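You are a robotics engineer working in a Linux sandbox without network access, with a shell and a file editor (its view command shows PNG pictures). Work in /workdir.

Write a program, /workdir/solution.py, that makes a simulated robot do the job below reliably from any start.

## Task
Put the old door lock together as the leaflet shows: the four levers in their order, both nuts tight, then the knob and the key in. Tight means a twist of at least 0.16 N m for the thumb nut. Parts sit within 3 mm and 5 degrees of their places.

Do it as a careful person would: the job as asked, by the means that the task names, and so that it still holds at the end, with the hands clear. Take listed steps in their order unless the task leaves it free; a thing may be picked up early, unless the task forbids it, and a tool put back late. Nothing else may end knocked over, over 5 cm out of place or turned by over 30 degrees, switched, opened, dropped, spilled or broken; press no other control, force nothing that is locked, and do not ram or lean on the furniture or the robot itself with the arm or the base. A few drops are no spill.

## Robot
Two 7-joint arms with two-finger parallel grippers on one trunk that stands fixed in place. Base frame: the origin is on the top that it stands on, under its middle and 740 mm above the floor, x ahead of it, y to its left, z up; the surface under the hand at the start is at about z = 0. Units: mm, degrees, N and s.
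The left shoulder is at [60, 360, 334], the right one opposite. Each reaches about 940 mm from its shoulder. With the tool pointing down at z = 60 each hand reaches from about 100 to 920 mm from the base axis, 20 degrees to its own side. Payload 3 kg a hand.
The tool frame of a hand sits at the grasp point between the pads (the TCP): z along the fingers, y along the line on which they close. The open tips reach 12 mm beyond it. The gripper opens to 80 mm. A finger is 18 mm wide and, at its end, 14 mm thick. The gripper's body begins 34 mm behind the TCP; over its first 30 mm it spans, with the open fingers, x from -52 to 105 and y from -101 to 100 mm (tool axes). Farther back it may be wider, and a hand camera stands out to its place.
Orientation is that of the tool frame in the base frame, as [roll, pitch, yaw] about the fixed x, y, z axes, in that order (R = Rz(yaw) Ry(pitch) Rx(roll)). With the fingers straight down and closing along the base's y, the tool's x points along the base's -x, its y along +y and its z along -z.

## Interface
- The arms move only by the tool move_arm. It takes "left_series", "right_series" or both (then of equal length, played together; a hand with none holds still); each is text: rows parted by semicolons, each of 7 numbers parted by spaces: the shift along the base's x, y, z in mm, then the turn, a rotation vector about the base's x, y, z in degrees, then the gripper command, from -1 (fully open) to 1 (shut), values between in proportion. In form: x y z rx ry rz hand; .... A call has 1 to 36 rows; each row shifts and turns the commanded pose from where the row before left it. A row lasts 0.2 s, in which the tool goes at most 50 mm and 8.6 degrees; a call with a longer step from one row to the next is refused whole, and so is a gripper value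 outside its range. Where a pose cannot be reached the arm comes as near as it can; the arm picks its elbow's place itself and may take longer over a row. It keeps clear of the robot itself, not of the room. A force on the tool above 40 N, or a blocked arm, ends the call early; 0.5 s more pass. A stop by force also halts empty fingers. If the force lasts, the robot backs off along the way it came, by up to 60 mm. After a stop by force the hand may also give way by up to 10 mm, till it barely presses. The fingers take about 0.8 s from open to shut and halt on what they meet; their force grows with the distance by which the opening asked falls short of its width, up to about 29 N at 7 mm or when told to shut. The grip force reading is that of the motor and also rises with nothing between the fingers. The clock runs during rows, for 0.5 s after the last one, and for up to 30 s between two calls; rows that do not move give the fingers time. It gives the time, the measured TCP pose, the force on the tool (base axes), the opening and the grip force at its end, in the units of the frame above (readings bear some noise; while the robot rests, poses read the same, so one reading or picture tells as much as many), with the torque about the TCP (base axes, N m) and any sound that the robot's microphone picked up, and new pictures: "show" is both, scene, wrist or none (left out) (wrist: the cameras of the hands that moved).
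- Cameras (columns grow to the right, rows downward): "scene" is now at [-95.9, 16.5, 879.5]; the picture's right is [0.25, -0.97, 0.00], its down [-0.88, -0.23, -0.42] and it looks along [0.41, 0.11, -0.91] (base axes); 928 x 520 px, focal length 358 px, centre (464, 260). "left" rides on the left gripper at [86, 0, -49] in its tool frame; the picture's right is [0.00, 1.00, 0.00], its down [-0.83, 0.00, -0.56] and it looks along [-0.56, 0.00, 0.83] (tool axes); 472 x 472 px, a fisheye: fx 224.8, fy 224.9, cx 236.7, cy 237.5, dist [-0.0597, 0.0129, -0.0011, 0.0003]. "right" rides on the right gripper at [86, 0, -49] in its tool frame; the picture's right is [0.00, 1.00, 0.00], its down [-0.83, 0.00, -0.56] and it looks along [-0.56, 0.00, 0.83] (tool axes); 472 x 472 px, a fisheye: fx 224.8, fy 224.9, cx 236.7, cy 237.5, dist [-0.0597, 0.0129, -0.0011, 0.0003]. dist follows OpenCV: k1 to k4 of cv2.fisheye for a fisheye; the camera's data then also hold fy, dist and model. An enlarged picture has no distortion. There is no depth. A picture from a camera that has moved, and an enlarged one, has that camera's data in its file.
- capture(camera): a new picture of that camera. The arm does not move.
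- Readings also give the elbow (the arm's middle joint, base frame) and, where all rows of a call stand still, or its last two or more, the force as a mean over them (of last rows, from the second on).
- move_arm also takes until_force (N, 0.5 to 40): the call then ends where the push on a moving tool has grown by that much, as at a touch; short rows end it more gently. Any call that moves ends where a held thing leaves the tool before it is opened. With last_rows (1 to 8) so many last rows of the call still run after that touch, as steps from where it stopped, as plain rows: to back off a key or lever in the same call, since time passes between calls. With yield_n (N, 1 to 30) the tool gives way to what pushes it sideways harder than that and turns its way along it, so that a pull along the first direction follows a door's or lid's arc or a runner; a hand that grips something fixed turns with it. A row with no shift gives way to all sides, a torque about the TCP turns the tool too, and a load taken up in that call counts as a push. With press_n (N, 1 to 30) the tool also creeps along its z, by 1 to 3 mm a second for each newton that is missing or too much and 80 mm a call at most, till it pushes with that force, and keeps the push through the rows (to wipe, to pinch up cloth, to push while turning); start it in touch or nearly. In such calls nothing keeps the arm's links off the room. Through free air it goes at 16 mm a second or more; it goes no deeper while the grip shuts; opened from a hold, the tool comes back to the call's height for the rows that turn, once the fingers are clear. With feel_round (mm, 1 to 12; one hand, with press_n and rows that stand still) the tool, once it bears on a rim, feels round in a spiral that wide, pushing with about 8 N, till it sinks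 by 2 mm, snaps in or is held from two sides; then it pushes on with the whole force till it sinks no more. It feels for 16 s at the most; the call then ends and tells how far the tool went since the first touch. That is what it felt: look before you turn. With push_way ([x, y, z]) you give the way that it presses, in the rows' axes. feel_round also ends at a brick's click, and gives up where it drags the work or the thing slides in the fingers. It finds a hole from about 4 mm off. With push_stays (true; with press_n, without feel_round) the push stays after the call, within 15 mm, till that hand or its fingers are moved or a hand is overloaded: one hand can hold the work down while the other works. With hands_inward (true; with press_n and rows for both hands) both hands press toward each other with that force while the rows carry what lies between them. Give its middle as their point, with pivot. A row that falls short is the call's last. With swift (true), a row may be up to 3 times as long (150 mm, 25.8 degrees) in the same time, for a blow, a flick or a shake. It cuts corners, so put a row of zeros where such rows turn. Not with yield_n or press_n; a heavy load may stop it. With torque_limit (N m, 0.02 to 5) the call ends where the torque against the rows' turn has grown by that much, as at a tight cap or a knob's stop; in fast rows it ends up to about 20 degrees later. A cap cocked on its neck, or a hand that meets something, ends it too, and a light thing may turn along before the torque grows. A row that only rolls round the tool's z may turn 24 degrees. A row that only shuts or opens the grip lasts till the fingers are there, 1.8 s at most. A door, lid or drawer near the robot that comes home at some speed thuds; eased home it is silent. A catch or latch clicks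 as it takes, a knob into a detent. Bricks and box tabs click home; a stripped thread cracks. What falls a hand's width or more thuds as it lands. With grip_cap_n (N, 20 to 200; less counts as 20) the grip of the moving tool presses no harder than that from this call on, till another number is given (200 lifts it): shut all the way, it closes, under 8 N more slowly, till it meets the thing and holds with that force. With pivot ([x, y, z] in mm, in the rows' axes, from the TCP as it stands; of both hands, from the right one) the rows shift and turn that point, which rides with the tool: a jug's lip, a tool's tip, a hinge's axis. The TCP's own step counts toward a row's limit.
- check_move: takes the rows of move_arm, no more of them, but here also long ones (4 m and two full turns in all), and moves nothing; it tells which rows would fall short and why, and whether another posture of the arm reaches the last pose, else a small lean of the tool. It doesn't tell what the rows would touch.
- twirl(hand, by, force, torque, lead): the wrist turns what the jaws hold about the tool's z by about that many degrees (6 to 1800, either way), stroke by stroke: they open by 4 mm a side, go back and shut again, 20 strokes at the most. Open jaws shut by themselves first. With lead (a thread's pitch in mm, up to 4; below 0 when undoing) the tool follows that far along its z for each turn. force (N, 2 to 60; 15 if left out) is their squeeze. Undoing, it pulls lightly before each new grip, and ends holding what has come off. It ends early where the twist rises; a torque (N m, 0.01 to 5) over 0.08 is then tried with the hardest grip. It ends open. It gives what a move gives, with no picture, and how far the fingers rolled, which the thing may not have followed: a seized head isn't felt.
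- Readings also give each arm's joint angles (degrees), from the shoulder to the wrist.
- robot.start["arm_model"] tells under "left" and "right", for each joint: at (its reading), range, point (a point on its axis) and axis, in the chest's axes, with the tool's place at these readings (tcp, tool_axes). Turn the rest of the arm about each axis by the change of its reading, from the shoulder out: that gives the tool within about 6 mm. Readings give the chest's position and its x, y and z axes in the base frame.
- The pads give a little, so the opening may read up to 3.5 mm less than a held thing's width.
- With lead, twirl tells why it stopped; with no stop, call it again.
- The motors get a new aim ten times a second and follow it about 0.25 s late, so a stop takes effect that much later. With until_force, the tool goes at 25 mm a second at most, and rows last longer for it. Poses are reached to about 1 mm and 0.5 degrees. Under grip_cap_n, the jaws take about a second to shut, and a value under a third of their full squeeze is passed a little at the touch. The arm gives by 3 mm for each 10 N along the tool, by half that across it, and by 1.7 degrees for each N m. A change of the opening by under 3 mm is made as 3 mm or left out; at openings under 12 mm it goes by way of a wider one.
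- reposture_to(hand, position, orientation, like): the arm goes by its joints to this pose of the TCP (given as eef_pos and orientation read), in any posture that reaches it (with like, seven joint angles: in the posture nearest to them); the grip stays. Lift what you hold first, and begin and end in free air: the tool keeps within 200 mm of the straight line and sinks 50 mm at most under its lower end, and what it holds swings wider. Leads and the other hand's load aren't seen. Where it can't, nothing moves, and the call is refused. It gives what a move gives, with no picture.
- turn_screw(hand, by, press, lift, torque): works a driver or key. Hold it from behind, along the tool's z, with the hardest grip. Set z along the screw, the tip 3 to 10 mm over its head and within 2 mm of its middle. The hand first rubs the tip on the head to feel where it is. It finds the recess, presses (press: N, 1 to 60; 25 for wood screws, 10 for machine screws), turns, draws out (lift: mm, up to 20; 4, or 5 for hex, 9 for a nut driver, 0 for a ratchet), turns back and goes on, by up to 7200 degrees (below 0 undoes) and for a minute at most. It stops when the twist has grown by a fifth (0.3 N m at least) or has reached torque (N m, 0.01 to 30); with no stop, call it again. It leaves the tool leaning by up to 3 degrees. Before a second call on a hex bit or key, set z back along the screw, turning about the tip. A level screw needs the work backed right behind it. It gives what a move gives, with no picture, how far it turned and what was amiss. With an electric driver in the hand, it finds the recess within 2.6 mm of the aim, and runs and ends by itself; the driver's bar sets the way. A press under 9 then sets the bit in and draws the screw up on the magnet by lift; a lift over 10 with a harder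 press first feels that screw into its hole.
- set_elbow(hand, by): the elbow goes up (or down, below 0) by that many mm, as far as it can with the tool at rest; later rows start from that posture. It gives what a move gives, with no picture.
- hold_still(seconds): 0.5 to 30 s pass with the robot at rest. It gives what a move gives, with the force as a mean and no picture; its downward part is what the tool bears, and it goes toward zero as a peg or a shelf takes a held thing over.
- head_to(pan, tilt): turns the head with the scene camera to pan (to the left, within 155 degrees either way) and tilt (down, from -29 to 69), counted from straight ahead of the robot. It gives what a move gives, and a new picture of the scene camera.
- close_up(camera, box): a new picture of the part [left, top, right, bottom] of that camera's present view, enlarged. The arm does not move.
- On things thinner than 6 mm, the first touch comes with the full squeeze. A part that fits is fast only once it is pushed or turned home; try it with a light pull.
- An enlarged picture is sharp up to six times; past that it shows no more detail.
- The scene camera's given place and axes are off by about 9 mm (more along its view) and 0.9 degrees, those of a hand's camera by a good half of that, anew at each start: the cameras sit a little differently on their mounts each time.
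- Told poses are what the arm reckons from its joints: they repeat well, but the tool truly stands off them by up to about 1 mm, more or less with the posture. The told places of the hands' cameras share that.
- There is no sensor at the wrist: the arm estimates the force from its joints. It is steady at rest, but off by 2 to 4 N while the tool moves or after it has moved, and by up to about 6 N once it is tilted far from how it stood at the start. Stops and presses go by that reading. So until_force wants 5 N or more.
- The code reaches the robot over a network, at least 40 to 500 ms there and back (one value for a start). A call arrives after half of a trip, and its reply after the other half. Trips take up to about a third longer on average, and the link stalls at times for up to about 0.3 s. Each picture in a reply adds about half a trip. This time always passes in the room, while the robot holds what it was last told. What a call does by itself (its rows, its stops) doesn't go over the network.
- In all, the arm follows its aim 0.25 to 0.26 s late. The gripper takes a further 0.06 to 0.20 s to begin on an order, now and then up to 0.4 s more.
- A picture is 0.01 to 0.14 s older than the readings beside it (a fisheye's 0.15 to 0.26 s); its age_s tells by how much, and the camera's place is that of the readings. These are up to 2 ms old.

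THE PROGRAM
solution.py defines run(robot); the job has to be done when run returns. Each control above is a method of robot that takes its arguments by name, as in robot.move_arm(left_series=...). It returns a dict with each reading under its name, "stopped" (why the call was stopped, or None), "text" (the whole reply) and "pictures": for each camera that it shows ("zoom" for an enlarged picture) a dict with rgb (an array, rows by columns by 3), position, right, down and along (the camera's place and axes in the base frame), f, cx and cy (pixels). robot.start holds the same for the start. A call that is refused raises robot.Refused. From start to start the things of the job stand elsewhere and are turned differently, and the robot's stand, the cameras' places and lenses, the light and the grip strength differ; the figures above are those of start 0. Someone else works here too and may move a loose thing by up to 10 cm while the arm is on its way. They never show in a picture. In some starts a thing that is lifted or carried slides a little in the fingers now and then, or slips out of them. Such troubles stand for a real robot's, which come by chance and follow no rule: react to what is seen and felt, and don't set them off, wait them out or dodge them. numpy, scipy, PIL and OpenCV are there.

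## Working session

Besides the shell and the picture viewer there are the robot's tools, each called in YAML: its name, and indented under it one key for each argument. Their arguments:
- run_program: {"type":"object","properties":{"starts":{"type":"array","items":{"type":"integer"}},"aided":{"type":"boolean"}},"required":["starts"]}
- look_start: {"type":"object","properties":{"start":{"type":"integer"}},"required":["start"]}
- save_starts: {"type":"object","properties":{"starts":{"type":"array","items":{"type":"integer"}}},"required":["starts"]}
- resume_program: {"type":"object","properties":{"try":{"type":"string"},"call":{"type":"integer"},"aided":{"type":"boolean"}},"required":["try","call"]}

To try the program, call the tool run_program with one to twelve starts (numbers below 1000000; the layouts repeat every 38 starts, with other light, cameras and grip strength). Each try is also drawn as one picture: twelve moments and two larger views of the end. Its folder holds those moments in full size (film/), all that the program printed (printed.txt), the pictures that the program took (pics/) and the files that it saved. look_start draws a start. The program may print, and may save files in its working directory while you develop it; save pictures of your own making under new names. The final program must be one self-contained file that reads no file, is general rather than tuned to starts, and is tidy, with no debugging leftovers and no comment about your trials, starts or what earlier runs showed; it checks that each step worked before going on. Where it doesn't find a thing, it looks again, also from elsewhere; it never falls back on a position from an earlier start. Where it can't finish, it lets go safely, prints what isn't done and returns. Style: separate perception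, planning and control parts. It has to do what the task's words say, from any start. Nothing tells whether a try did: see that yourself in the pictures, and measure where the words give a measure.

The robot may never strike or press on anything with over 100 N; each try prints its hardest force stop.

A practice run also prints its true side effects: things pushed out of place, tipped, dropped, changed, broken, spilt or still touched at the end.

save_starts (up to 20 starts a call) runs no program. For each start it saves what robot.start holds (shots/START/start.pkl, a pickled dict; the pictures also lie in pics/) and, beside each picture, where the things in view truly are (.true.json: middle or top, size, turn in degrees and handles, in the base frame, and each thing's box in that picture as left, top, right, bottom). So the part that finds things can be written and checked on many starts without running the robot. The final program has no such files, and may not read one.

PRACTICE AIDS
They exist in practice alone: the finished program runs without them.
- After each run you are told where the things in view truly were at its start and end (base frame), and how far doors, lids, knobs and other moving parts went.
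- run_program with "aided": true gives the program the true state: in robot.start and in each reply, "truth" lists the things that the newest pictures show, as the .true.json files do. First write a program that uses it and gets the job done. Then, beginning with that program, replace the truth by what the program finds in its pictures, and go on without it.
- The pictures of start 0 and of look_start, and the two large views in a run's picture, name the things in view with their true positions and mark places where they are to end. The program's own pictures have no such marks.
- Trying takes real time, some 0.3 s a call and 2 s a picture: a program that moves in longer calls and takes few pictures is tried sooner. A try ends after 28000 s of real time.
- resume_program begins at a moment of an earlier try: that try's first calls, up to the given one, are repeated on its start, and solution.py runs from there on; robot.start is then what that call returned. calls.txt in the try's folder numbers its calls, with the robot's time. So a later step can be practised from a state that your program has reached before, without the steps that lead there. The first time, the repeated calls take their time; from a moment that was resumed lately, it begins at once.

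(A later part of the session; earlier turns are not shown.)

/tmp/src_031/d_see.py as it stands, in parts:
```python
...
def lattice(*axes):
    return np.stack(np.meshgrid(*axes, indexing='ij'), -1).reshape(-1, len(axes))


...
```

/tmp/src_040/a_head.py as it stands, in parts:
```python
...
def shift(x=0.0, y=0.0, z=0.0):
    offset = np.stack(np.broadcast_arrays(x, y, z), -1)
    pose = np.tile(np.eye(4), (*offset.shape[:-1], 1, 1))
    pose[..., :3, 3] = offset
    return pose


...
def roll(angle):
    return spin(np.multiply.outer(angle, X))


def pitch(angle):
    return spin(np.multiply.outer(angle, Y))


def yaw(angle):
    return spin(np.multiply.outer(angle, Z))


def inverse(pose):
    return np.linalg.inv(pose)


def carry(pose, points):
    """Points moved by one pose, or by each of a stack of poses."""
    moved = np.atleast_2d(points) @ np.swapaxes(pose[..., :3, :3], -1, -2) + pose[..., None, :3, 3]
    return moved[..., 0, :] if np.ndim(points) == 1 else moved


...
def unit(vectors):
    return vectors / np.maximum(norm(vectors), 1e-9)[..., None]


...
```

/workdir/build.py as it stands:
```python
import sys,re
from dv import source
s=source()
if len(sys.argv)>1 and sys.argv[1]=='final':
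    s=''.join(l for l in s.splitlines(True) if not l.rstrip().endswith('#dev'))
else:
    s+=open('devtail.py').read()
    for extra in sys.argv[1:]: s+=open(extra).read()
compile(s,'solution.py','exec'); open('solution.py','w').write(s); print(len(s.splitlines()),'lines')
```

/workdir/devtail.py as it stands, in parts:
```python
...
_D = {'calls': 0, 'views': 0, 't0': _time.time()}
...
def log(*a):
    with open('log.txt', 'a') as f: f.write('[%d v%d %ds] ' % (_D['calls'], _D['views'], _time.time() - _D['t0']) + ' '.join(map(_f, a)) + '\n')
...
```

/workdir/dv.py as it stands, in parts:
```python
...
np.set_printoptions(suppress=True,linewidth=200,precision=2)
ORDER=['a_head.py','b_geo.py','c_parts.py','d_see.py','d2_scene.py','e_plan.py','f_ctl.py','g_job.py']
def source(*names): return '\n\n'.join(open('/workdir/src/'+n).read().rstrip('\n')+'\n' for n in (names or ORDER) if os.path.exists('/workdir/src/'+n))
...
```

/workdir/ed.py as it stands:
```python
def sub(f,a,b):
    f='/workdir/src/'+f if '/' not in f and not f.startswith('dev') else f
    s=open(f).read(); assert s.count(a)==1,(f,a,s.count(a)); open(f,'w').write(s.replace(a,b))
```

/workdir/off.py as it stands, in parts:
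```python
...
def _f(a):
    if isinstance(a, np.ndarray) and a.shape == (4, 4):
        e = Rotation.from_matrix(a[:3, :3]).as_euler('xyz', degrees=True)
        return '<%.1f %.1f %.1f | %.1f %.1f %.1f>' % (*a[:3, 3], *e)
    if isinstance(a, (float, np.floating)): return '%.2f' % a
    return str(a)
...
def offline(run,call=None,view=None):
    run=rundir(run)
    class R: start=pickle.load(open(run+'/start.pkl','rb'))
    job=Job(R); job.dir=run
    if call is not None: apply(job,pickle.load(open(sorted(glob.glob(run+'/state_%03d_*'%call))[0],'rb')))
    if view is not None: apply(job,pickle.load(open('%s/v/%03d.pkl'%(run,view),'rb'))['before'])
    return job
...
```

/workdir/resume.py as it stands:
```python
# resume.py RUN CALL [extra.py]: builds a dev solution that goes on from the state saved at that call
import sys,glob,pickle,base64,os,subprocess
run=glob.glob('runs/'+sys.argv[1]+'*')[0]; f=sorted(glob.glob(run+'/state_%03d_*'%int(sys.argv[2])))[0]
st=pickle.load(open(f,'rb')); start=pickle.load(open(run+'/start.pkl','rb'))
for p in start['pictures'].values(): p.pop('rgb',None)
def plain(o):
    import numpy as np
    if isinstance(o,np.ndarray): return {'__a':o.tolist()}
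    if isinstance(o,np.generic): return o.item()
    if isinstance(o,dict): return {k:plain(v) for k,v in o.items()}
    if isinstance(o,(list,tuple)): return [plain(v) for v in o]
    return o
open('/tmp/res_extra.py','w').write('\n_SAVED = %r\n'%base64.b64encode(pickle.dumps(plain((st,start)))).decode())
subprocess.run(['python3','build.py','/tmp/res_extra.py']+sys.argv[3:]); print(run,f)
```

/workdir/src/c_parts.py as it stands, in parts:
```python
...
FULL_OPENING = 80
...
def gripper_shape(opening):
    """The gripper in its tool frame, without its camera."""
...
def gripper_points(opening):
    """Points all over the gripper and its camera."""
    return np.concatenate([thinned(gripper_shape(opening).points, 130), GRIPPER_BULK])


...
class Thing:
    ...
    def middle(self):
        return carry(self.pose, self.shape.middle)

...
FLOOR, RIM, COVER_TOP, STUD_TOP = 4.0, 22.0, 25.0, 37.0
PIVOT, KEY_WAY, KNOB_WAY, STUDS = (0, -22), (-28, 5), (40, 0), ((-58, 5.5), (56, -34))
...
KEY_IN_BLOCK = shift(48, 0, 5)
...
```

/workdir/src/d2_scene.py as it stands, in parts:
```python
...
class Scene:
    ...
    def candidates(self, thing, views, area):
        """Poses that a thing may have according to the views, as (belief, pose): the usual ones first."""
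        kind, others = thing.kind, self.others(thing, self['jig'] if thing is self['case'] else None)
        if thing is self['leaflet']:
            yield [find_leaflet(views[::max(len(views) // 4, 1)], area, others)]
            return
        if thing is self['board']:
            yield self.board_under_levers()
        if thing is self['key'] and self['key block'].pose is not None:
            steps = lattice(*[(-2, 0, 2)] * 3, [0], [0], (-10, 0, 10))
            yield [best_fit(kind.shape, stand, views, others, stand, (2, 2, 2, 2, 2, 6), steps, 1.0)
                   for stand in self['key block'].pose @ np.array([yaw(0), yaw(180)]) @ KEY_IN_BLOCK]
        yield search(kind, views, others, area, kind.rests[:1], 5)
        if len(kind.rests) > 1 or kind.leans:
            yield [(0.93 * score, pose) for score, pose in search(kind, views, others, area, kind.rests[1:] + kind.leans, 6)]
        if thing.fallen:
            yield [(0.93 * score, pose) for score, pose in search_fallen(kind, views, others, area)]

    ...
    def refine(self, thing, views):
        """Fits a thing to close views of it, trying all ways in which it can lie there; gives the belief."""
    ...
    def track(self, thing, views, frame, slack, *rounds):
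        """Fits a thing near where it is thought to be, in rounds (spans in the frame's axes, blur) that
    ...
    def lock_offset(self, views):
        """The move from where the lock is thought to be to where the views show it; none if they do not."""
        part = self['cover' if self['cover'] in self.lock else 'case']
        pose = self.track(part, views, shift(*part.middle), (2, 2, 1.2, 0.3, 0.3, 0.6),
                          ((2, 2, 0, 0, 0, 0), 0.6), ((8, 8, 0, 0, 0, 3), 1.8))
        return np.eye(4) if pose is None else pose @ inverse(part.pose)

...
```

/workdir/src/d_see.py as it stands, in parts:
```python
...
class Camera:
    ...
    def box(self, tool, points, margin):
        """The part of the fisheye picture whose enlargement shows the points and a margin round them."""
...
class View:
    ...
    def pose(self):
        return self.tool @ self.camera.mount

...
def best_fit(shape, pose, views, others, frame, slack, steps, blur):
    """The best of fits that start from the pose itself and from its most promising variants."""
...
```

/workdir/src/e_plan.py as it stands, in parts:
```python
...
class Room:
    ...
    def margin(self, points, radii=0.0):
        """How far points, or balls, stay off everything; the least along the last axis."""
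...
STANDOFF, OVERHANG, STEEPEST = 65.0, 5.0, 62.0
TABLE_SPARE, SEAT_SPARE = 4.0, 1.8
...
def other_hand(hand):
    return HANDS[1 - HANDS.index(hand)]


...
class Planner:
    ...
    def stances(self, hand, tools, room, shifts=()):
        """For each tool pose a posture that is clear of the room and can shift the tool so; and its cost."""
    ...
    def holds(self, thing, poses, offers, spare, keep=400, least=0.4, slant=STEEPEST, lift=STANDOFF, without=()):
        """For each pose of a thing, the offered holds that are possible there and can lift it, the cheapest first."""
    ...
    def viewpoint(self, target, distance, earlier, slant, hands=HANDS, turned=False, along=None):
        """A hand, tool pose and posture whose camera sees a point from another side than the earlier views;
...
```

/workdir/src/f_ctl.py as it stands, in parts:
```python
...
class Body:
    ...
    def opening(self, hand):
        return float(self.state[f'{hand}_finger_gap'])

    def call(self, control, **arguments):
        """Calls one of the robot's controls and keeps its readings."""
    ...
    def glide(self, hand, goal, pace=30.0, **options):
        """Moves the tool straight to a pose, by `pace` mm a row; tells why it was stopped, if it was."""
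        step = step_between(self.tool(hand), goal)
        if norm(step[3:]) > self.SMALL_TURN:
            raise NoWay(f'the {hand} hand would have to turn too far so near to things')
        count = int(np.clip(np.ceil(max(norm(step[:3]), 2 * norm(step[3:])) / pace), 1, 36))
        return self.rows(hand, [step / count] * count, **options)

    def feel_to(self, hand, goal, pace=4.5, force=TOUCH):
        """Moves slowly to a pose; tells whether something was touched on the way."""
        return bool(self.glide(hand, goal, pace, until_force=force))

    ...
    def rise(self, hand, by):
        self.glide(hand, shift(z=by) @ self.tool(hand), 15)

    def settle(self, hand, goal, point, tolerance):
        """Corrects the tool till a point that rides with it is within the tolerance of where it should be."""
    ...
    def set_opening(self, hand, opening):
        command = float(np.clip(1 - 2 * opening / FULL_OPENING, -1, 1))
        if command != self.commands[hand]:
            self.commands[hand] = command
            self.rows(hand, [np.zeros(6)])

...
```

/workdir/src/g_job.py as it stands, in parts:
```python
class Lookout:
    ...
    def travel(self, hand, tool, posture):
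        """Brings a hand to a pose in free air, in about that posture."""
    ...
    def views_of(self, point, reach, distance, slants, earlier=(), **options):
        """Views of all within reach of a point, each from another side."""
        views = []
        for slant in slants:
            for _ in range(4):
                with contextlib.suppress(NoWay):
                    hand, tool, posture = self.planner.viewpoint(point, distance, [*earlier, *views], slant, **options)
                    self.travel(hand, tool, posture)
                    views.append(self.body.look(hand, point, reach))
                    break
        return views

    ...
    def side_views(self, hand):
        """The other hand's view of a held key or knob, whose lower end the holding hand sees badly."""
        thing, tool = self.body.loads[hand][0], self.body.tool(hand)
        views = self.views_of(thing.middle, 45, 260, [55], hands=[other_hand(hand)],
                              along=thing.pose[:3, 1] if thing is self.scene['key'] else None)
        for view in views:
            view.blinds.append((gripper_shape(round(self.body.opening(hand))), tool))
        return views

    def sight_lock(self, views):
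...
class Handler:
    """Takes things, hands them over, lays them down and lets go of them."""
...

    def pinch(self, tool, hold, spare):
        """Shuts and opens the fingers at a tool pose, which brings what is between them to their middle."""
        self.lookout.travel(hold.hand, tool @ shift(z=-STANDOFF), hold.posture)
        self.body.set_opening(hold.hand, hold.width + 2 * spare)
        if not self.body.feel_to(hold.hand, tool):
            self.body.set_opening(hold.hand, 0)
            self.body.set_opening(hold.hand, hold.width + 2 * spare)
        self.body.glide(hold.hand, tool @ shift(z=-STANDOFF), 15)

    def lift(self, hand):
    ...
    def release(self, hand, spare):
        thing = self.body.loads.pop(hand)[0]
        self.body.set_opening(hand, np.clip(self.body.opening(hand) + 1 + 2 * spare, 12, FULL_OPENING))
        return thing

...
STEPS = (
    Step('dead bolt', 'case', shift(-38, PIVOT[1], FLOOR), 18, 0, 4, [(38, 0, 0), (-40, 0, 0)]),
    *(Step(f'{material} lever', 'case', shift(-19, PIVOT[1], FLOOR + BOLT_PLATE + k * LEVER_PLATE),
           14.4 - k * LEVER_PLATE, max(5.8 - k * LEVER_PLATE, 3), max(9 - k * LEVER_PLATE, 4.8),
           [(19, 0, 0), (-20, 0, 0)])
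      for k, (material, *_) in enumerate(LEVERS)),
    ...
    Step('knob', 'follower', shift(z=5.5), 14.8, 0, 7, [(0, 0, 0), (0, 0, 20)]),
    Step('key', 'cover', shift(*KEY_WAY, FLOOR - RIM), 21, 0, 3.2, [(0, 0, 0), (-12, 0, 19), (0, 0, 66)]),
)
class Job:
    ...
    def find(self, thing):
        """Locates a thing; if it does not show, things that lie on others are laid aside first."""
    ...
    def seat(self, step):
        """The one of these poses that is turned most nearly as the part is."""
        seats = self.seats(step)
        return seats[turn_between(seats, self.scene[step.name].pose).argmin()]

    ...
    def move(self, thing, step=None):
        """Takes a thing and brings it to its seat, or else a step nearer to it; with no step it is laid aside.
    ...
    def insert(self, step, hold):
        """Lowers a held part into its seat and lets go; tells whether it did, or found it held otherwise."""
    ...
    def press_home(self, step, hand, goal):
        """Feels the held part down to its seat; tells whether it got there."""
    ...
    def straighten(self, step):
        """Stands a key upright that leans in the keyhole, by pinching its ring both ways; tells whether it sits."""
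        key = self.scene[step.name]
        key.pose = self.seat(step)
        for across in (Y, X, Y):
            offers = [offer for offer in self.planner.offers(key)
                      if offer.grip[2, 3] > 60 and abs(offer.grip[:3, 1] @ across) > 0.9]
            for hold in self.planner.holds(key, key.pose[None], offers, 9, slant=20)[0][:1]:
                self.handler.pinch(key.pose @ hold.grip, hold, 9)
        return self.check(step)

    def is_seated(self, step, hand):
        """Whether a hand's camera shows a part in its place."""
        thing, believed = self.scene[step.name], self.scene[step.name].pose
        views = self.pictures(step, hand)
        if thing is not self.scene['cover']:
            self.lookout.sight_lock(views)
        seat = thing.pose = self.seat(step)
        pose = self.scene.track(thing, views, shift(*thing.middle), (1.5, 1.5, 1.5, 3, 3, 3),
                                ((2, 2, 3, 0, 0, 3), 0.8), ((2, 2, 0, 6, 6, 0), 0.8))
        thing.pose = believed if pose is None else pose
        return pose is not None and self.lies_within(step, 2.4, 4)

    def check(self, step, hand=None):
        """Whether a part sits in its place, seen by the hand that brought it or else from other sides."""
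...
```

```bash
cd /workdir && cat > k1.py <<'EOF'
from off import *
from off import _f
for run,v in (('042_start14',187),('042_start10',193),('041_start5',213)):
    job=offline(run,view=v)
    P=job.planner; b=job.body; key=job.scene['key']; self=P
    hand=other_hand(list(b.loads)[0]); target=key.middle; along=key.pose[:3,1]
    print(run,hand,_f(key.pose))
    for distance in (260,330,400):
        mount, room = self.body.cameras[hand].mount, self.room(hand)
        tools = np.array([yaw(turn) @ pitch(180 + tilt) for turn in range(0, 360, 30) for tilt in (58, 46, 34, 17, 0, -15) for _ in range(3)])
        aims = np.array([roll(up)[:3, 2] for up in (0, 17, 34)] * (len(tools) // 3))
        sights = np.einsum('nij,nj->ni', (tools @ mount)[:, :3, :3], aims)
        tools[:, :3, 3] = target - distance * sights - tools[:, :3, :3] @ mount[:3, 3]
        rays = target - np.linspace(70, distance - 20, 14)[:, None] * sights[:, None]
        swept = carry(tools, gripper_points(FULL_OPENING))
        a=np.abs(sights@along)>0.5; r=room.margin(rays); s=room.margin(swept)>25; c=swept[..., 2].min(1) > self.scene.ceiling
        post,cost=self.stances(hand,tools,room); k=np.isfinite(cost)
        print(distance,a.sum(),(a&(r>12)).sum(),(a&s).sum(),(a&c).sum(),(a&k).sum(),(a&s&c&k).sum(), r[a&s&c&k].round(0), (sights@along)[a&s&c&k].round(2), sights[a&s&c&k,2].round(2))
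EOF
OPENBLAS_NUM_THREADS=1 python3 k1.py; grep -c "bit " runs/04[12]*/log.txt
```

```text
042_start14 left <355.2 28.3 80.7 | 0.2 -0.2 -90.0>
260 30 4 4 30 1 1 [-42.] [-0.56] [-0.83]
330 30 4 4 30 5 3 [  2. -14.   1.] [-0.66 -0.76 -0.66] [-0.65 -0.65 -0.65]
400 30 4 10 30 9 6 [  2. -43. -13. -46.   2.   1.] [-0.66 -0.57 -0.76 -0.54 -0.66  0.65] [-0.65 -0.83 -0.65 -0.85 -0.65 -0.65]
042_start10 left <353.2 -72.5 81.4 | -0.1 0.2 -90.0>
260 30 4 2 30 3 1 [-9.] [0.57] [-0.75]
330 30 4 4 30 5 3 [  3. -12.   2.] [-0.65 -0.75 -0.65] [-0.66 -0.66 -0.66]
400 30 3 10 30 9 5 [-43. -12. -47.   3.   4.] [-0.55 -0.75 -0.53 -0.65  0.65] [-0.83 -0.66 -0.85 -0.66 -0.66]
041_start5 right <306.6 78.6 45.8 | 0.4 0.4 -89.8>
260 30 3 0 30 0 0 [] [] []
330 30 3 2 30 5 2 [1. 3.] [-0.66 -0.67] [-0.65 -0.65]
400 30 2 7 30 8 6 [  1.   2. -42. -12. -45.   3.] [ 0.66 -0.66 -0.57 -0.77 -0.55 -0.67] [-0.65 -0.65 -0.82 -0.65 -0.84 -0.65]
runs/041_start3/log.txt:0
runs/041_start30/log.txt:0
runs/041_start5/log.txt:0
runs/041_start6/log.txt:0
runs/041_start7/log.txt:0
runs/041_start8/log.txt:0
runs/042_start10/log.txt:0
runs/042_start11/log.txt:0
runs/042_start12/log.txt:0
runs/042_start13/log.txt:0
runs/042_start14/log.txt:4
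runs/042_start15/log.txt:0
```

```bash
cd /workdir && cat > k1.py <<'EOF'
from off import *
from off import _f
for run in sorted(glob.glob('runs/04[12]_*')):
  for nm in ('knob','key'):
    fs=sorted(glob.glob(run+'/state_*hover_%s.pkl'%nm))
    if not fs: continue
    job=offline(run,call=int(fs[0].split('state_')[1][:3]))
    P=job.planner; b=job.body; key=job.scene[nm]
    hand=other_hand(list(b.loads)[0]); out=[]
    for low in (key.middle, carry(key.pose,12*Z)):
      for d in (260,330,400):
        try:
            h,t,p=P.viewpoint(low,d,[],55,hands=[hand],along=key.pose[:3,1] if nm=='key' else None)
            s=unit(low-(t@b.cameras[h].mount)[:3,3]); out.append('%d:%.2f/%.2f'%(d,s@key.pose[:3,1],s[2])); break
        except NoWay: pass
      else: out.append('none')
    print(run,nm,hand,key.pose[:2,3].round(0),out)
EOF
OPENBLAS_NUM_THREADS=1 python3 k1.py
```

```text
runs/041_start3 knob right [ 349. -241.] ['330:0.02/-0.53', '260:0.01/-0.69']
runs/041_start3 key left [ 354. -173.] ['none', '330:-0.65/-0.66']
runs/041_start30 knob right [349. -40.] ['400:0.28/-0.83', '400:0.72/-0.53']
runs/041_start30 key right [356.  29.] ['none', '330:-0.65/-0.65']
runs/041_start5 knob right [301.  10.] ['none', '400:0.39/-0.65']
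runs/041_start5 key right [306.  79.] ['none', '400:-0.66/-0.65']
runs/041_start6 knob left [349.  10.] ['260:0.84/-0.53', '260:0.65/-0.75']
runs/041_start6 key left [355.  78.] ['none', '400:-0.65/-0.66']
runs/041_start7 knob left [ 349. -139.] ['none', '260:0.05/-0.53']
runs/041_start7 key left [354. -71.] ['none', '330:-0.65/-0.65']
runs/041_start8 knob right [ 349. -139.] ['400:0.74/-0.66', '330:-0.03/-0.53']
runs/041_start8 key left [354. -72.] ['none', '400:-0.67/-0.65']
runs/042_start10 knob left [ 350. -139.] ['260:-0.49/-0.83', '260:-0.85/-0.53']
runs/042_start10 key left [354. -72.] ['none', '330:-0.66/-0.66']
runs/042_start11 knob right [ 350. -238.] ['260:0.37/-0.66', '260:-0.01/-0.52']
runs/042_start11 key left [ 356. -172.] ['none', '330:-0.66/-0.65']
runs/042_start12 knob right [300.  10.] ['260:-0.40/-0.53', '260:-0.34/-0.69']
runs/042_start12 key left [305.  78.] ['none', '330:-0.66/-0.65']
runs/042_start13 knob left [ 351. -141.] ['400:0.34/-0.65', '260:0.85/-0.53']
runs/042_start13 key left [356. -73.] ['none', '330:-0.65/-0.65']
runs/042_start14 knob right [350. -39.] ['260:-0.59/-0.76', '260:-0.59/-0.76']
runs/042_start14 key left [355.  29.] ['none', '330:-0.65/-0.65']
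runs/042_start15 knob left [350. -40.] ['330:-0.07/-0.65', '260:-0.84/-0.53']
runs/042_start15 key right [355.  29.] ['none', '330:-0.66/-0.65']
```

```bash
cd /workdir && sed -n 1,330p src/d_see.py
```

```text
# ---------------------------------------------------------------------------------------------
# Perception
# ---------------------------------------------------------------------------------------------

class Camera:
    """A hand's fisheye camera, with the correction that its told place needs."""
    WIDEST = 1.25

    def __init__(self, hand, picture, tool):
        self.hand = hand
        self.told = inverse(tool) @ posed(picture['position'], [picture[axis] for axis in ('right', 'down', 'along')])
        self.correction = np.eye(4)
        self.matrix = np.array([[picture['f'], 0, picture['cx']], [0, picture['fy'], picture['cy']], [0, 0, 1.0]])
        self.bend = np.array(picture['dist'], float)

    @property
    def mount(self):
        return self.told @ self.correction

    def box(self, tool, points, margin):
        """The part of the fisheye picture whose enlargement shows the points and a margin round them."""
        seen = carry(inverse(tool @ self.mount), points)
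        depth = np.maximum(seen[:, 2:], 20)
        low, high = ((seen[:, :2] - margin) / depth).min(0), ((seen[:, :2] + margin) / depth).max(0)
        low, high = np.clip([low, high], -self.WIDEST, self.WIDEST)
        half = max((high - low).max() / 2, 0.16)
        middle = np.clip((low + high) / 2, half - self.WIDEST, self.WIDEST - half)
        wanted = np.concatenate([middle - half, middle + half])

        def miss(box):
            corners = cv2.fisheye.undistortPoints(rectangle(*box[[0, 2, 1, 3]])[None], self.matrix, self.bend)[0]
            return np.concatenate([corners.min(0), corners.max(0)]) - wanted

        first = cv2.fisheye.distortPoints(wanted.reshape(1, 2, 2), self.matrix, self.bend).ravel()
        return [int(round(value)) for value in least_squares(miss, first).x]


def tints(rgb, blur):
    """How bright, how yellow and how ruddy each pixel is."""
    red, green, blue = np.moveaxis(np.log(cv2.GaussianBlur(rgb.astype(np.float32), (0, 0), blur) + 4), -1, 0)
    return green, green - blue, red - green - 0.3 * (green - blue)


def likeness(rgb):
    """For each material, how much each pixel looks like it, from 0 to 255."""
    bright, yellow, ruddy = tints(rgb, 0.7)
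    grey, golden, copper = 1 - soft_step(yellow, 0.17, 0.3), soft_step(yellow, 0.48, 0.68), soft_step(ruddy, 0.22, 0.35)
    wood = (1 - grey) * (1 - golden) * (1 - copper)
    light = bright - np.median(bright[wood > 0.5] if np.mean(wood > 0.5) > 0.05 else bright)
    maps = {'brass': golden * (1 - copper), 'copper': copper, 'wood': wood, 'paper': grey,
            'steel': grey * soft_step(light, -0.75, -0.45), 'white': grey * soft_step(light, -0.45, -0.15),
            'black': grey * soft_step(light, -0.3, -0.6), 'hole': soft_step(light, -0.6, -1.0),
            'iron': soft_step(yellow, 0.22, 0.08) * soft_step(light, 0.1, -0.2),
            'mirror': np.maximum(grey, 0.6 * (1 - copper))}
    return {material: (255 * alike).astype(np.uint8) for material, alike in maps.items()}


class View:
    """An enlarged picture, with the pose and the opening of the gripper that took it.

    The camera's place is reckoned from the tool's, which is told more exactly."""
    DIRECTIONS = 8

    def __init__(self, picture, camera, tool, opening):
        self.camera, self.tool, self.blinds = camera, tool, [(gripper_shape(round(opening)), tool)]
        self.focal = picture['f']
        self.centre = np.array([picture['cx'], picture['cy']]) - 0.5
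        self.rgb = np.asarray(picture['rgb'])
        self.size = np.array(self.rgb.shape[1::-1])
        self.lab = cv2.GaussianBlur(cv2.cvtColor(self.rgb.astype(np.float32) / 255, cv2.COLOR_RGB2Lab), (0, 0), 0.8)
        self.faint = 0.6 + np.median(norm(np.diff(self.lab, axis=0)))
        self._spread_edges = {}

    @property
    def pose(self):
        return self.tool @ self.camera.mount

    @property
    def eye(self):
        return self.pose[:3, 3]

    def project(self, points):
        """The pixels of points and their depths."""
        seen = carry(inverse(self.pose), points)
        depth = np.maximum(seen[..., 2], 1.0)
        return self.centre + self.focal * seen[..., :2] / depth[..., None], depth

    def inside(self, pixels):
        return np.all((pixels > 3) & (pixels < self.size - 4), -1)

    def shows(self, points, others):
        """Which points lie in the picture, hidden neither by the gripper nor by other things."""
        shown = self.inside(self.project(points)[0])
        for shape, pose in self.blinds + [(thing.shape, thing.pose) for thing in others]:
            local, eye = carry(inverse(pose), points), carry(inverse(pose), self.eye)
            near = shown & (norm(np.cross(unit(local - eye), shape.middle - eye)) < shape.radius)
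            if near.any():
                shown[near] = ~shape.hides(local[near], eye)
        return shown

    def open_pixels(self, others):
        """An image that is 255 where the picture shows the table's plane and nothing hides it."""
        pixels = lattice(np.arange(self.size[1] // 4), np.arange(self.size[0] // 4))[:, ::-1] * 4 + 1.5
        rays = raised((pixels - self.centre) / self.focal, 1) @ self.pose[:3, :3].T
        shown = self.shows(self.eye - rays * self.eye[2] / np.minimum(rays[:, 2:], -0.05), others)
        return cv2.resize(255 * shown.astype(np.uint8).reshape(self.size[::-1] // 4), tuple(self.size))

    def look_up(self, image, pixels, *layers):
        column, row = np.moveaxis(np.clip(np.round(pixels), 0, self.size - 1).astype(int), -1, 0)
        return image[(*layers, row, column)] / 255

    def colours(self):
        return likeness(self.rgb)

    def edges(self):
        """For each direction, how clearly an edge runs that way through each pixel."""
        down, right = np.gradient(self.lab, axis=(0, 1))
        difference, product = np.sum(right ** 2 - down ** 2, -1), np.sum(right * down, -1)
        power = np.hypot(difference, 2 * product)
        along = np.arctan2(2 * product, difference) / 2 + np.pi / 2
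        clear = 255 * power / (power + (1.6 * self.faint) ** 2)
        return [(clear * np.cos(along - k * np.pi / self.DIRECTIONS) ** 16).astype(np.uint8)
                for k in range(self.DIRECTIONS)]

    def edges_within(self, spread):
        """The same for edges that run within some pixels of each pixel. The last two answers are kept."""
        if spread not in self._spread_edges:
            disc = cv2.getStructuringElement(cv2.MORPH_ELLIPSE, (2 * spread + 1,) * 2)
            maps = np.array([cv2.blur(cv2.dilate(layer, disc), (spread | 1,) * 2) for layer in self.edges])
            self._spread_edges = dict([*self._spread_edges.items(), (spread, maps)][-2:])
        return self._spread_edges[spread]


Edges = namedtuple('Edges', 'points normals offsets weights shares pixel')


def shown_edges(view, shape, pose, others):
    seen, _ = shape.edges_seen(carry(inverse(pose), view.eye))
    return seen[view.shows(carry(pose, shape.points[seen]), others)]


def find_edges(view, shape, pose, seen, reach):
    """For the shape's edge points, how far along their normals (base frame) the picture's edges lie."""
    points, tangents = carry(pose, shape.points[seen]), shape.tangents[seen] @ pose[:3, :3].T
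    pixels, depth = view.project(points)
    normals = np.cross(unit(points - view.eye), tangents)
    shares, normals = shape.shares[seen] * norm(normals), unit(normals)
    along = unit(view.project(points + 0.1 * tangents)[0] - pixels)
    across = along[:, ::-1] * [-1, 1]
    scale = np.sum((view.project(points + 0.1 * normals)[0] - pixels) * across, 1) / 0.1
    scale = np.where(np.abs(scale) < 1e-3, 1e-3, scale)
    width = max(reach * np.median(np.abs(scale)), 2.0)
    steps = np.arange(-np.ceil(width) - 1.5, np.ceil(width) + 1.6, 0.5)
    profile = 0
    for aside in (-2, 0, 2):
        grid = ((pixels + aside * along)[:, None] + steps[:, None] * across[:, None]).astype(np.float32)
        profile += cv2.remap(view.lab, grid[..., 0], grid[..., 1], cv2.INTER_LINEAR,
                             borderMode=cv2.BORDER_REPLICATE) / 3
    slope, steps = norm(profile[:, 2:] - profile[:, :-2]), steps[2:-2]
    before, here, after = slope[:, :-2], slope[:, 1:-1], slope[:, 2:]
    appeal = (here > before) * (here >= after) * here / (here + 2 * view.faint) * np.exp(-(steps / width) ** 2)
    best = np.arange(len(seen)), appeal.argmax(1)
    before, here, after, found = before[best], here[best], after[best], appeal[best] > 0
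    offsets = steps[best[1]] + found * 0.25 * (before - after) / np.minimum(before - 2 * here + after, -1e-6)
    weights = found * here ** 2 / (here ** 2 + view.faint ** 2)
    return Edges(points, normals, offsets / scale, weights, shares, np.median(depth) / view.focal)


def fit(shape, pose, views, others, slack, reach, frame=None):
    """The pose near the given one in which the shape's edges lie on those of the views.

    slack tells how far it may have shifted along and turned about the axes of a frame (if none is
    given, those of the base at the shape's middle); reach is how far off its edges may lie."""
    if frame is None:
        frame = shift(*carry(pose, shape.middle))
    start, step = inverse(frame) @ pose, np.zeros(6)
    reaches = [*np.geomspace(max(reach, 0.6), 0.6, 3 + int(2 * np.log(1 + reach))), 0.5]
    for count, reach in enumerate(reaches):
        if count % 3 == 0:
            sights = [(view, shown_edges(view, shape, pose, others)) for view in views]
        moved = frame @ nudged(np.eye(4), step)
        stiffness = np.diag(1 / np.square(slack))
        pull = -stiffness @ step
        for view, seen in sights:
            if len(seen) > 5:
                edges = find_edges(view, shape, pose, seen, reach)
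                doubt = 0.1 + 0.3 * edges.pixel
                weights = edges.weights * edges.shares / (1 + (edges.offsets / (0.3 * reach + doubt / 2)) ** 2) ** 2
                weights *= min(1, 60 / edges.shares.sum()) / doubt ** 2
                torque = np.radians(np.cross(edges.points - moved[:3, 3], edges.normals))
                rates = np.hstack([edges.normals @ frame[:3, :3], torque @ frame[:3, :3]])
                stiffness += rates.T @ (rates * weights[:, None])
                pull += rates.T @ (edges.offsets * weights)
        step += np.linalg.solve(stiffness, pull)
        pose = frame @ nudged(np.eye(4), step) @ start
    return pose


def matches(edges):
    """For each edge point, how clearly the picture has an edge just there."""
    return edges.weights * np.exp(-(edges.offsets / (0.3 + edges.pixel)) ** 2)


def evidence(shape, pose, views, others):
    """How much of a shape's edges the views bear out, less what they speak against."""
    sights = [(view, shown_edges(view, shape, pose, others)) for view in views]
    found = [find_edges(view, shape, pose, seen, 0.6) for view, seen in sights if len(seen) > 5]
    return sum(edges.shares @ (matches(edges) - 0.45) for edges in found)


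def merit(edges, colours):
    return edges * (0.25 + 0.75 * colours)


def support(shape, pose, view, others):
    """How well a view bears out a pose, from 0 to 1, and which share of the shape it shows."""
    eye = carry(inverse(pose), view.eye)
    seen, skin = shown_edges(view, shape, pose, others), shape.skin_seen(eye)
    if len(seen) < 8 or not len(skin):
        return 0.0, 0.0
    edges = find_edges(view, shape, pose, seen, 0.6)
    points = carry(pose, shape.skin[skin])
    shown = view.shows(points, others)
    pixels, materials = view.project(points[shown])[0], shape.skin_materials[skin][shown]
    colours = sum(view.look_up(view.colours[material], pixels[materials == material]).sum()
                  for material in set(materials))
    return merit(np.average(matches(edges), weights=edges.shares), colours / max(shown.sum(), 1)), shown.mean()


@functools.lru_cache(maxsize=4096)
def samples_seen(shape, offset):
    """48 edge points and a few points on the faces that show from an eye so far off the shape's middle."""
    eye = shape.middle + offset
    seen, _ = shape.edges_seen(eye)
    lengths = np.cumsum(shape.shares[seen] * norm(np.cross(unit(shape.points[seen] - eye), shape.tangents[seen])))
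    return seen[np.searchsorted(lengths, (np.arange(48) + 0.5) / 48 * lengths[-1])], thinned(shape.skin_seen(eye), 32)


def rough_ratings(shape, poses, view, blur):
    """A quick rating of many poses, which forgives `blur` mm."""
    if len(poses) > 6000:
        return np.concatenate([rough_ratings(shape, half, view, blur) for half in np.array_split(poses, 2)])
    middles = carry(poses, shape.middle)
    pixels, depth = view.project(middles)
    ratings = np.zeros((len(poses), 2))
    within = np.flatnonzero(view.inside(pixels))
    if not len(within):
        return ratings[:, 0]
    maps = view.edges_within(max(1, round(blur * view.focal / np.median(depth[within]))))
    eyes = np.einsum('nji,nj->ni', poses[within, :3, :3], view.eye - middles[within])
    aspects = np.round(3 * unit(eyes)).astype(int) @ [1, 8, 64]
    grain = 2 ** np.round(np.log2(np.median(depth[within]) / 4))
    for aspect in np.unique(aspects):
        group = within[aspects == aspect]
        seen, skin = samples_seen(shape, tuple(np.round(eyes[aspects == aspect].mean(0) / grain) * grain))
        points = np.concatenate([shape.points[seen], shape.points[seen] + shape.tangents[seen], shape.skin[skin]])
        on_edge, ahead, on_skin = np.split(view.project(carry(poses[group], points))[0], [48, 96], axis=1)
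        run = ahead - on_edge
        layers = np.round(np.arctan2(run[..., 1], run[..., 0]) / np.pi * view.DIRECTIONS).astype(int) % view.DIRECTIONS
        ratings[group, 0] = np.where(view.inside(on_edge), view.look_up(maps, on_edge, layers), 0.3).mean(1)
        for material in set(shape.skin_materials[skin]):
            spots = on_skin[:, shape.skin_materials[skin] == material]
            alike = np.where(view.inside(spots), view.look_up(view.colours[material], spots), 0.5)
            ratings[group, 1] += alike.sum(1) / len(skin)
    return merit(*ratings.T)


def belief(shape, pose, views, others):
    """How well the views from the two best places bear out a pose; one that shows little of it counts less."""
    scores = {}
    for view in views:
        score, shown = support(shape, pose, view, others)
        if shown > 0.25:
            place = tuple(np.round(view.tool[:3, 3]))
            scores[place] = max(scores.get(place, 0), score * soft_step(shown, -0.2, 0.6))
    return np.mean(sorted(scores.values())[-2:]) if scores else 0.0


def sunk_into(shape, pose, others):
    """Whether a shape in this pose would be deep in the table or in other things."""
    points = carry(pose, thinned(shape.skin - 1.2 * shape.skin_normals, 60))
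    inside = points[:, 2] < -4
    for thing in others:
        inside |= thing.shape.distance(carry(inverse(thing.pose), points)) < -0.5
    return inside.mean() > 0.2


def variants(pose, frame, steps):
    """The pose after each of some steps (shift and turn) that are given in a frame."""
    return frame @ shift(*steps[:, :3].T) @ spin(steps[:, 3:]) @ inverse(frame) @ pose


def distinct(shape, poses, ratings, count, apart):
    """The best rated poses, leaving out those that lie close to a better one."""
    order = np.argsort(-ratings)[:3000]
    marks = carry(poses[order], thinned(shape.corners, 8))
    chosen, left = [], np.arange(len(order))
    while len(left) and len(chosen) < count:
        chosen.append(order[left[0]])
        left = left[norm(marks[left] - marks[left[0]]).max(1) > apart]
    return chosen


def telling_points(shape, rest):
    """A few points on top of a lying shape whose colours set it off from wood, the most telling first."""
    skin = shape.skin_seen(carry(inverse(rest), 1000 * Z))
    skin = skin[shape.skin_materials[skin] != 'wood']
    if not len(skin):
        return []
    points, materials = carry(rest, shape.skin[skin]), shape.skin_materials[skin]
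    main = 'brass' if np.mean(materials == 'brass') > 0.2 else max(set(materials), key=list(materials).count)
    chosen = [np.argmin(norm(points - points[materials == main].mean(0)) + 1000 * (materials != main))]
    middles = 0.85 * points + 0.15 * points.mean(0)
    while len(chosen) < 7:
        chosen.append(norm(points[:, None] - points[chosen]).min(1).argmax())
    chosen[1:] = [norm(points - middles[k]).argmin() for k in chosen[1:]]
    return [(points[k], materials[k]) for k in chosen]


def guesses(kind, view, others, area, rests, step):
    """Poses within an area (x0, x1, y0, y1) in which the view shows the kind's colours."""
    cells = lattice(np.arange(*area[:2], step), np.arange(*area[2:], step), [0])
    angles = np.linspace(0, kind.period, int(np.radians(kind.period) * kind.shape.radius / step) + 1, endpoint=False)
    turns = np.array([yaw(angle) for angle in angles])
    found, likelihoods = [], []
    for rest in rests:
        marks = telling_points(kind.shape, rest) or [(carry(rest, kind.shape.middle), 'wood')]
        anchor, material = marks[0]
```

```bash
cd /workdir && sed -n 330,420p src/d_see.py; cat ed.py
```

```text
        anchor, material = marks[0]
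        pixels = view.project(cells + anchor * Z)[0]
        spots = cells[view.inside(pixels) & (view.look_up(view.colours[material], pixels) > 0.65)]
        spots = spots[view.shows(spots + (anchor[2] + 2) * Z, others)]
        turned = turns if np.allclose(rest[2, 2], 1) else np.concatenate(
            [yaw(angle) @ turns for angle in range(0, 360, kind.period)])
        turned = turned @ shift(*-anchor[:2]) @ rest
        likely = np.zeros((len(spots), len(turned)))
        for point, material in marks:
            pixels = view.project(spots[:, None] + carry(turned @ inverse(rest), point))[0]
            likely += np.where(view.inside(pixels), view.look_up(view.colours[material], pixels), 0.5) / len(marks)
        spot, turn = np.nonzero(likely > 0.5)
        best = np.argsort(-likely[spot, turn])[:40000]
        poses = turned[turn[best]]
        poses[:, :3, 3] += spots[spot[best]]
        found.append(poses)
        likelihoods.append(likely[spot[best], turn[best]])
    return np.concatenate(found)[np.argsort(-np.concatenate(likelihoods))[:40000]]


def polished(kind, pose, view, views, others, step):
    """The poses that a guess from one view leads to, when it is made to fit that view and then all views."""
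    shape = kind.shape
    fine = np.linspace(-0.8, 0.8, 5) * step
    poses = variants(pose, shift(*carry(pose, shape.middle)),
                     lattice(fine, fine, [0], [0], [0], np.degrees(fine / shape.radius)))
    pose = poses[rough_ratings(shape, poses, view, step / 3).argmax()]
    if kind.loose:
        sight = unit(view.eye - carry(pose, shape.middle))
        poses = np.array([shift(*sight * by) @ pose for by in np.arange(-20, 36, 1.5) / max(sight[2], 0.5)])
        poses = poses[carry(poses, shape.corners)[..., 2].min(1) > -3]
        pose = poses[sum(rough_ratings(shape, poses, other, step / 3) for other in views).argmax()]
    poses = [pose]
    if kind.leans:
        frame = shift(*carry(pose, shape.middle)) @ yaw(heading(pose))
        tilted = np.concatenate([shift(*sight * by) @ variants(pose, frame, lattice(
            [0], [0], [0], range(-30, 31, 10), range(-20, 21, 4), [0])) for by in range(-12, 13, 3)])
        poses.append(tilted[sum(rough_ratings(shape, tilted, other, step / 3) for other in views).argmax()])
    return [fit(shape, pose, views, others, kind.slack, step) for pose in poses]


def search(kind, views, others, area, rests, count=5):
    """The poses that a thing of this kind most likely has, as (belief, pose)."""
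    step = np.clip(kind.shape.radius / 13, 2.5, 12)
    poses, ratings, sources = [], [], []
    for view in views:
        guessed = guesses(kind, view, others, area, shift(z=kind.height) @ np.array(rests), step)
        rated = rough_ratings(kind.shape, guessed, view, 0.6 * step)
        for k in distinct(kind.shape, guessed, rated, 2 * count, 3 * step):
            if not sunk_into(kind.shape, guessed[k], others):
                poses.append(guessed[k])
                ratings.append(rated[k])
                sources.append(view)
    found = []
    for k in distinct(kind.shape, np.array(poses), np.array(ratings), count, 2 * step) if poses else ():
        near = [view for view in views
                if view is sources[k] or view.inside(view.project(carry(poses[k], kind.shape.middle))[0])]
        found += [(belief(kind.shape, pose, near, others), pose)
                  for pose in polished(kind, poses[k], sources[k], near, others, step)
                  if not sunk_into(kind.shape, pose, others)]
    return found


class Relief:
    """How high the table and the things on it reach round an area."""
    CELL = 3.0

    def __init__(self, things, area):
        self.corner = np.array(area[::2]) - 100.0
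        self.size = ((np.array(area[1::2]) + 100 - self.corner) / self.CELL).astype(int)
        heights = np.zeros(self.size, np.float32)
        for thing in things:
            points = carry(thing.pose, thing.shape.cloud)
            points = points[points[:, 2] < 70]
            np.maximum.at(heights, self._cells(points), points[:, 2])
        self.most, self.least = cv2.dilate(heights, np.ones((5, 5))), cv2.erode(heights, np.ones((5, 5)))

    def _cells(self, points):
        return tuple(np.moveaxis(np.clip((points[..., :2] - self.corner) // self.CELL, 0, self.size - 1).astype(int), -1, 0))

    def misfit(self, shape, poses):
        """How far a shape in each pose would float, or be sunk in."""
        points = carry(poses, np.concatenate([thinned(shape.corners, 16), thinned(shape.cloud, 24)]))
        cells, heights = self._cells(points), points[..., 2]
        return np.maximum((heights - self.most[cells]).min(1), (self.least[cells] - heights).max(1)).clip(0)


def search_fallen(kind, views, others, area):
    """The same for a thing that may lie any way up, on or against anything."""
    shape, relief, random = kind.shape, Relief(others, area), np.random.default_rng(0)
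    step, seeds = np.clip(shape.radius / 10, 3, 7), []
def sub(f,a,b):
    f='/workdir/src/'+f if '/' not in f and not f.startswith('dev') else f
    s=open(f).read(); assert s.count(a)==1,(f,a,s.count(a)); open(f,'w').write(s.replace(a,b))
```

```bash
cd /workdir && rm -rf /tmp/src_043 && cp -r src /tmp/src_043 && grep -n "def best_fit" -A14 src/d_see.py && cat > /tmp/e1.py <<'EOF'
import sys; sys.path.insert(0,'/workdir')
from ed import sub
sub('g_job.py',"""            for _ in range(4):
                with contextlib.suppress(NoWay):
                    hand, tool, posture = self.planner.viewpoint(point, distance, [*earlier, *views], slant, **options)
""","""            for far in (distance, distance, distance + 70, distance + 140):
                with contextlib.suppress(NoWay):
                    hand, tool, posture = self.planner.viewpoint(point, far, [*earlier, *views], slant, **options)
""")
sub('g_job.py','''        """The other hand's view of a held key or knob, whose lower end the holding hand sees badly."""
        thing, tool = self.body.loads[hand][0], self.body.tool(hand)
        views = self.views_of(thing.middle, 45, 260, [55], hands=[other_hand(hand)],
                              along=thing.pose[:3, 1] if thing is self.scene['key'] else None)
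        for view in views:
            view.blinds.append((gripper_shape(round(self.body.opening(hand))), tool))
        return views
''','''        """The other hand's view of a key or knob that is held over the lock, whose lower end the holding
        hand sees badly. It is placed so that it shows the lock where the holding hand sees it."""
        thing, tool = self.body.loads[hand][0], self.body.tool(hand)
        views = self.views_of(carry(thing.pose, 5 * Z), 75, 260, [55], hands=[other_hand(hand)],
                              along=thing.pose[:3, 1] if thing is self.scene['key'] else None)
        for view in views:
            view.blinds.append((gripper_shape(round(self.body.opening(hand))), tool))
            view.tool = inverse(self.scene.lock_offset([view])) @ view.tool
        return views
''')
sub('g_job.py','''    def pinch(self, tool, hold, spare):
        """Shuts and opens the fingers at a tool pose, which brings what is between them to their middle."""
        self.lookout.travel(hold.hand, tool @ shift(z=-STANDOFF), hold.posture)
        self.body.set_opening(hold.hand, hold.width + 2 * spare)
        if not self.body.feel_to(hold.hand, tool):
            self.body.set_opening(hold.hand, 0)
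            self.body.set_opening(hold.hand, hold.width + 2 * spare)
        self.body.glide(hold.hand, tool @ shift(z=-STANDOFF), 15)
''','''    def centre(self, hold, spare):
        """Narrows the fingers round a hold without gripping, which nudges what is between them to their middle."""
        hand, tool = hold.hand, hold.pose @ hold.grip
        self.lookout.travel(hand, tool @ shift(z=-STANDOFF), hold.posture)
        self.body.set_opening(hand, hold.width + 2 * spare)
        if not self.body.feel_to(hand, tool):
            self.body.settle(hand, tool, np.zeros(3), 0.6)
            self.body.set_opening(hand, hold.width + 2.6)
            self.body.set_opening(hand, hold.width + 2 * spare)
        self.body.glide(hand, tool @ shift(z=-STANDOFF), 15)
''')
sub('g_job.py','''        """Stands a key upright that leans in the keyhole, by pinching its ring both ways; tells whether it sits."""
        key = self.scene[step.name]
        key.pose = self.seat(step)
        for across in (Y, X, Y):
            offers = [offer for offer in self.planner.offers(key)
                      if offer.grip[2, 3] > 60 and abs(offer.grip[:3, 1] @ across) > 0.9]
            for hold in self.planner.holds(key, key.pose[None], offers, 9, slant=20)[0][:1]:
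                self.handler.pinch(key.pose @ hold.grip, hold, 9)
        return self.check(step)
''','''        """Stands a key upright that leans in the keyhole, by centring its ring both ways; tells whether it sits."""
        key = self.scene[step.name]
        for _ in range(3):
            key.pose = self.seat(step)
            for across in (Y, X):
                offers = [offer for offer in self.planner.offers(key)
                          if offer.grip[2, 3] > 60 and abs(offer.grip[:3, 1] @ across) > 0.9]
                for hold in self.planner.holds(key, key.pose[None], offers, 11, slant=20)[0][:1]:
                    self.handler.centre(hold, 11)
            if self.check(step):
                return True
        return False
''')
sub('g_job.py',"FLOOR - RIM), 21, 0, 3.2,","FLOOR - RIM), 21, 1.8, 3.6,")
sub('g_job.py','''        pose = self.scene.track(thing, views, shift(*thing.middle), (1.5, 1.5, 1.5, 3, 3, 3),
                                ((2, 2, 3, 0, 0, 3), 0.8), ((2, 2, 0, 6, 6, 0), 0.8))
''','''        pose = self.scene.track(thing, views, shift(*seat[:3, 3] + 8 * Z), (1.5, 1.5, 1.5, 3, 3, 3),
                                ((2, 2, 3, 0, 0, 3), 0.8), ((2, 2, 0, 4, 4, 0), 0.8), ((2, 2, 0, 9, 9, 0), 1.5))
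''')
sub('d2_scene.py','''                   for stand in self['key block'].pose @ np.array([yaw(0), yaw(180)]) @ KEY_IN_BLOCK]
''','''                   for stand in self['key block'].pose @ np.array([yaw(0), yaw(180)]) @ KEY_IN_BLOCK]
        if thing is self['key'] and self['cover'] in self.lock:
            stand, leans = self['case'].pose @ shift(*KEY_WAY, FLOOR), range(-10, 11, 2)
            yield [best_fit(kind.shape, stand, views, others, stand @ shift(z=10), (2, 2, 2, 4, 4, 4),
                            lattice([0], [0], [0], leans, leans, [0]), 1.2)]
''')
EOF
python3 /tmp/e1.py; cat > k1.py <<'EOF'
from off import *
from off import _f
for run,groups in (('042_start14',[(191,192),(194,195),(197,198),(200,201)]),('042_start10',[(197,198),(200,201),(203,204)]),('041_start5',[(216,217)])):
  for g in groups:
    job=offline(run,view=g[0]); vs=[view(job,k) for k in g]
    job.pictures=lambda step,hand: vs
    print(run,g,job.is_seated(STEPS[-1],vs[0].camera.hand),[(t['centre'],t['tilt']) for t in vs[0].d['truth'] if 'door key' in t['name']])
job=offline('042_start14',view=202); vs=[view(job,k) for k in (202,203)]
job.scene.refine(job.scene['key'],vs); print(_f(job.scene['key'].pose))
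EOF
OPENBLAS_NUM_THREADS=1 python3 k1.py | grep -v "track cover"
```

```text
442:def best_fit(shape, pose, views, others, frame, slack, steps, blur):
443-    """The best of fits that start from the pose itself and from its most promising variants."""
444-    poses = variants(pose, frame, steps)
445-    ratings = sum(rough_ratings(shape, poses, view, blur) for view in views)
446-    starts = [(pose, 1.0, 1.04)] + [(poses[k], 1.5 * blur, 1.0) for k in distinct(shape, poses, ratings, 2, 2 * blur)]
447-    fits = [(fit(shape, start, views, others, slack, reach, frame), favour) for start, reach, favour in starts]
448-    return max(((favour * belief(shape, pose, views, others), pose) for pose, favour in fits), key=lambda item: item[0])
449-
450-
451-def table_extent(views, others):
452-    """The rectangle (x0, x1, y0, y1) round the table top: where the views show the tint of the wood ahead."""
453-    xs, ys = np.arange(-200, 1000, 10), np.arange(-1000, 1001, 10)
454-    cells = lattice(xs, ys, [0])
455-    ahead = np.all(np.abs(cells[:, :2] - [300, 0]) < [200, 400], 1)
456-    alike, seen = np.zeros((2, len(cells)))
track key 0.26 [-2.25  2.36 -3.45  0.6  -0.64  4.76]
track key 0.76 [ 1.    3.72 -0.13 -7.1   1.99 -0.16]
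sits? key [ 1.    3.72 -0.13 -7.1   1.99 -0.16]
042_start14 (191, 192) False [([356.0, 32.0, 54.0], 7)]
track key 0.34 [ 0.39  2.19  1.59 -0.07 -0.85 -0.94]
track key 0.77 [-0.01  3.6   0.11 -6.97  1.72  0.16]
sits? key [-0.01  3.6   0.11 -6.97  1.72  0.16]
042_start14 (194, 195) False [([356.0, 32.0, 54.0], 7)]
track key 0.28 [-0.23  2.23 -0.26  0.29 -0.35  1.92]
track key 0.41 [-0.8   4.07 -0.77 -6.15  3.66 -5.97]
track key 0.74 [ 1.29  3.95  0.22 -8.47  1.32  0.23]
sits? key [ 1.29  3.95  0.22 -8.47  1.32  0.23]
042_start14 (197, 198) False [([356.0, 33.0, 54.0], 9)]
track key 0.29 [-1.4   1.96  3.37 -0.34 -1.16  1.66]
track key 0.33 [ 3.41  4.22 -0.93 -4.08  0.14  0.09]
track key 0.77 [-0.46  3.92  0.1  -8.32  1.37  0.74]
sits? key [-0.46  3.92  0.1  -8.32  1.37  0.74]
042_start14 (200, 201) False [([356.0, 33.0, 54.0], 9)]
track key 0.37 [-1.53  2.06 -0.44  0.27 -0.84 -1.31]
track key 0.81 [ 0.32  2.64 -0.01 -3.68  0.19  0.07]
sits? key [ 0.32  2.64 -0.01 -3.68  0.19  0.07]
042_start10 (197, 198) False [([354.0, -70.0, 55.0], 4)]
track key 0.46 [ 2.05  2.13 -0.74 -0.27 -2.17 -9.69]
track key 0.78 [-1.2   2.49  0.53 -3.7   0.1   0.4 ]
sits? key [-1.2   2.49  0.53 -3.7   0.1   0.4 ]
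042_start10 (200, 201) False [([354.0, -70.0, 55.0], 4)]
track key 0.88 [ 1.54 -0.04  0.48  0.11 -0.04 -0.07]
sits? key [ 1.54 -0.04  0.48  0.11 -0.04 -0.07]
042_start10 (203, 204) True [([355.0, -72.0, 54.0], 0)]
track key 0.90 [ 0.69  0.17  0.42 -0.54 -0.12 -0.  ]
sits? key [ 0.69  0.17  0.42 -0.54 -0.12 -0.  ]
041_start5 (216, 217) True [([306.0, 77.0, 54.0], 0)]
refine key 0.74 <355.3 27.1 16.4 | -1.3 -8.5 -89.2> [0.74 0.69 0.61 0.6  0.57 0.51]
<355.3 27.1 16.4 | -1.3 -8.5 -89.2>
```

```bash
cd /workdir && cat > x_key.py <<'EOF'

def _tt(job, hand, what):
    b = job.body
    r = b.call('close_up', camera=hand, box=b.cameras[hand].box(b.tool(hand), job.scene['key'].corners, 10))
    t = [t for t in r.get('truth') or [] if 'door key' in t['name']]
    log('TT', what, b.tool(hand), b.opening(hand), b.state[hand + '_contact_force'], (t[0]['centre'], t[0]['yaw'], t[0]['tilt']) if t else None)

_centre = Handler.centre
def _c(self, hold, spare):
    _centre(self, hold, spare); _tt(_D['job'], hold.hand, 'centred %d' % hold.width)
Handler.centre = _c

def experiment(job):
    b, s, step = job.body, job.scene, STEPS[-1]
    hand = 'right'; key, grip = b.loads[hand]
    goal = job.seat(step) @ grip
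    job.press_home(step, hand, goal); _tt(job, hand, 'pressed')
    job.handler.release(hand, SEAT_SPARE); key.pose = job.seat(step); b.rise(hand, 45); _tt(job, hand, 'risen')
    log('TT result', job.check(step, hand) or job.straighten(step))
    for k in range(5):
        job.find(key)
        hand = job.move(key, step)
        if hand: _tt(job, hand, 'again')
        log('TT result', hand and (job.check(step, hand) or job.straighten(step)))
    for push in ((-7, 0), (0, 6), (-5, -5), (5, 5), (0, -6)):
        key.pose = job.seat(step)
        offers = [o for o in job.planner.offers(key) if o.grip[2, 3] > 60 and abs(o.grip[:3, 1] @ (X if abs(push[0]) > 5 else Y)) > 0.9]
        hold = job.planner.holds(key, key.pose[None], offers, 11, slant=20)[0][0]
        tool, h = key.pose @ hold.grip, hold.hand
        job.lookout.travel(h, tool @ shift(z=-STANDOFF), hold.posture)
        b.set_opening(h, hold.width + 22); b.feel_to(h, tool); b.set_opening(h, 0 if all(push) else hold.width + 2.6)
        b.feel_to(h, shift(*key.pose[:3, :2] @ np.array(push)) @ tool, 2)
        b.set_opening(h, hold.width + 22); b.rise(h, 60); _tt(job, h, 'toppled %s' % (push,))
        log('TT result', job.check(step, h) or job.straighten(step))
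EOF
python3 resume.py 042_start14 575 x_key.py
```

```text
2664 lines
runs/042_start14 runs/042_start14/state_575_hover_key.pkl
```

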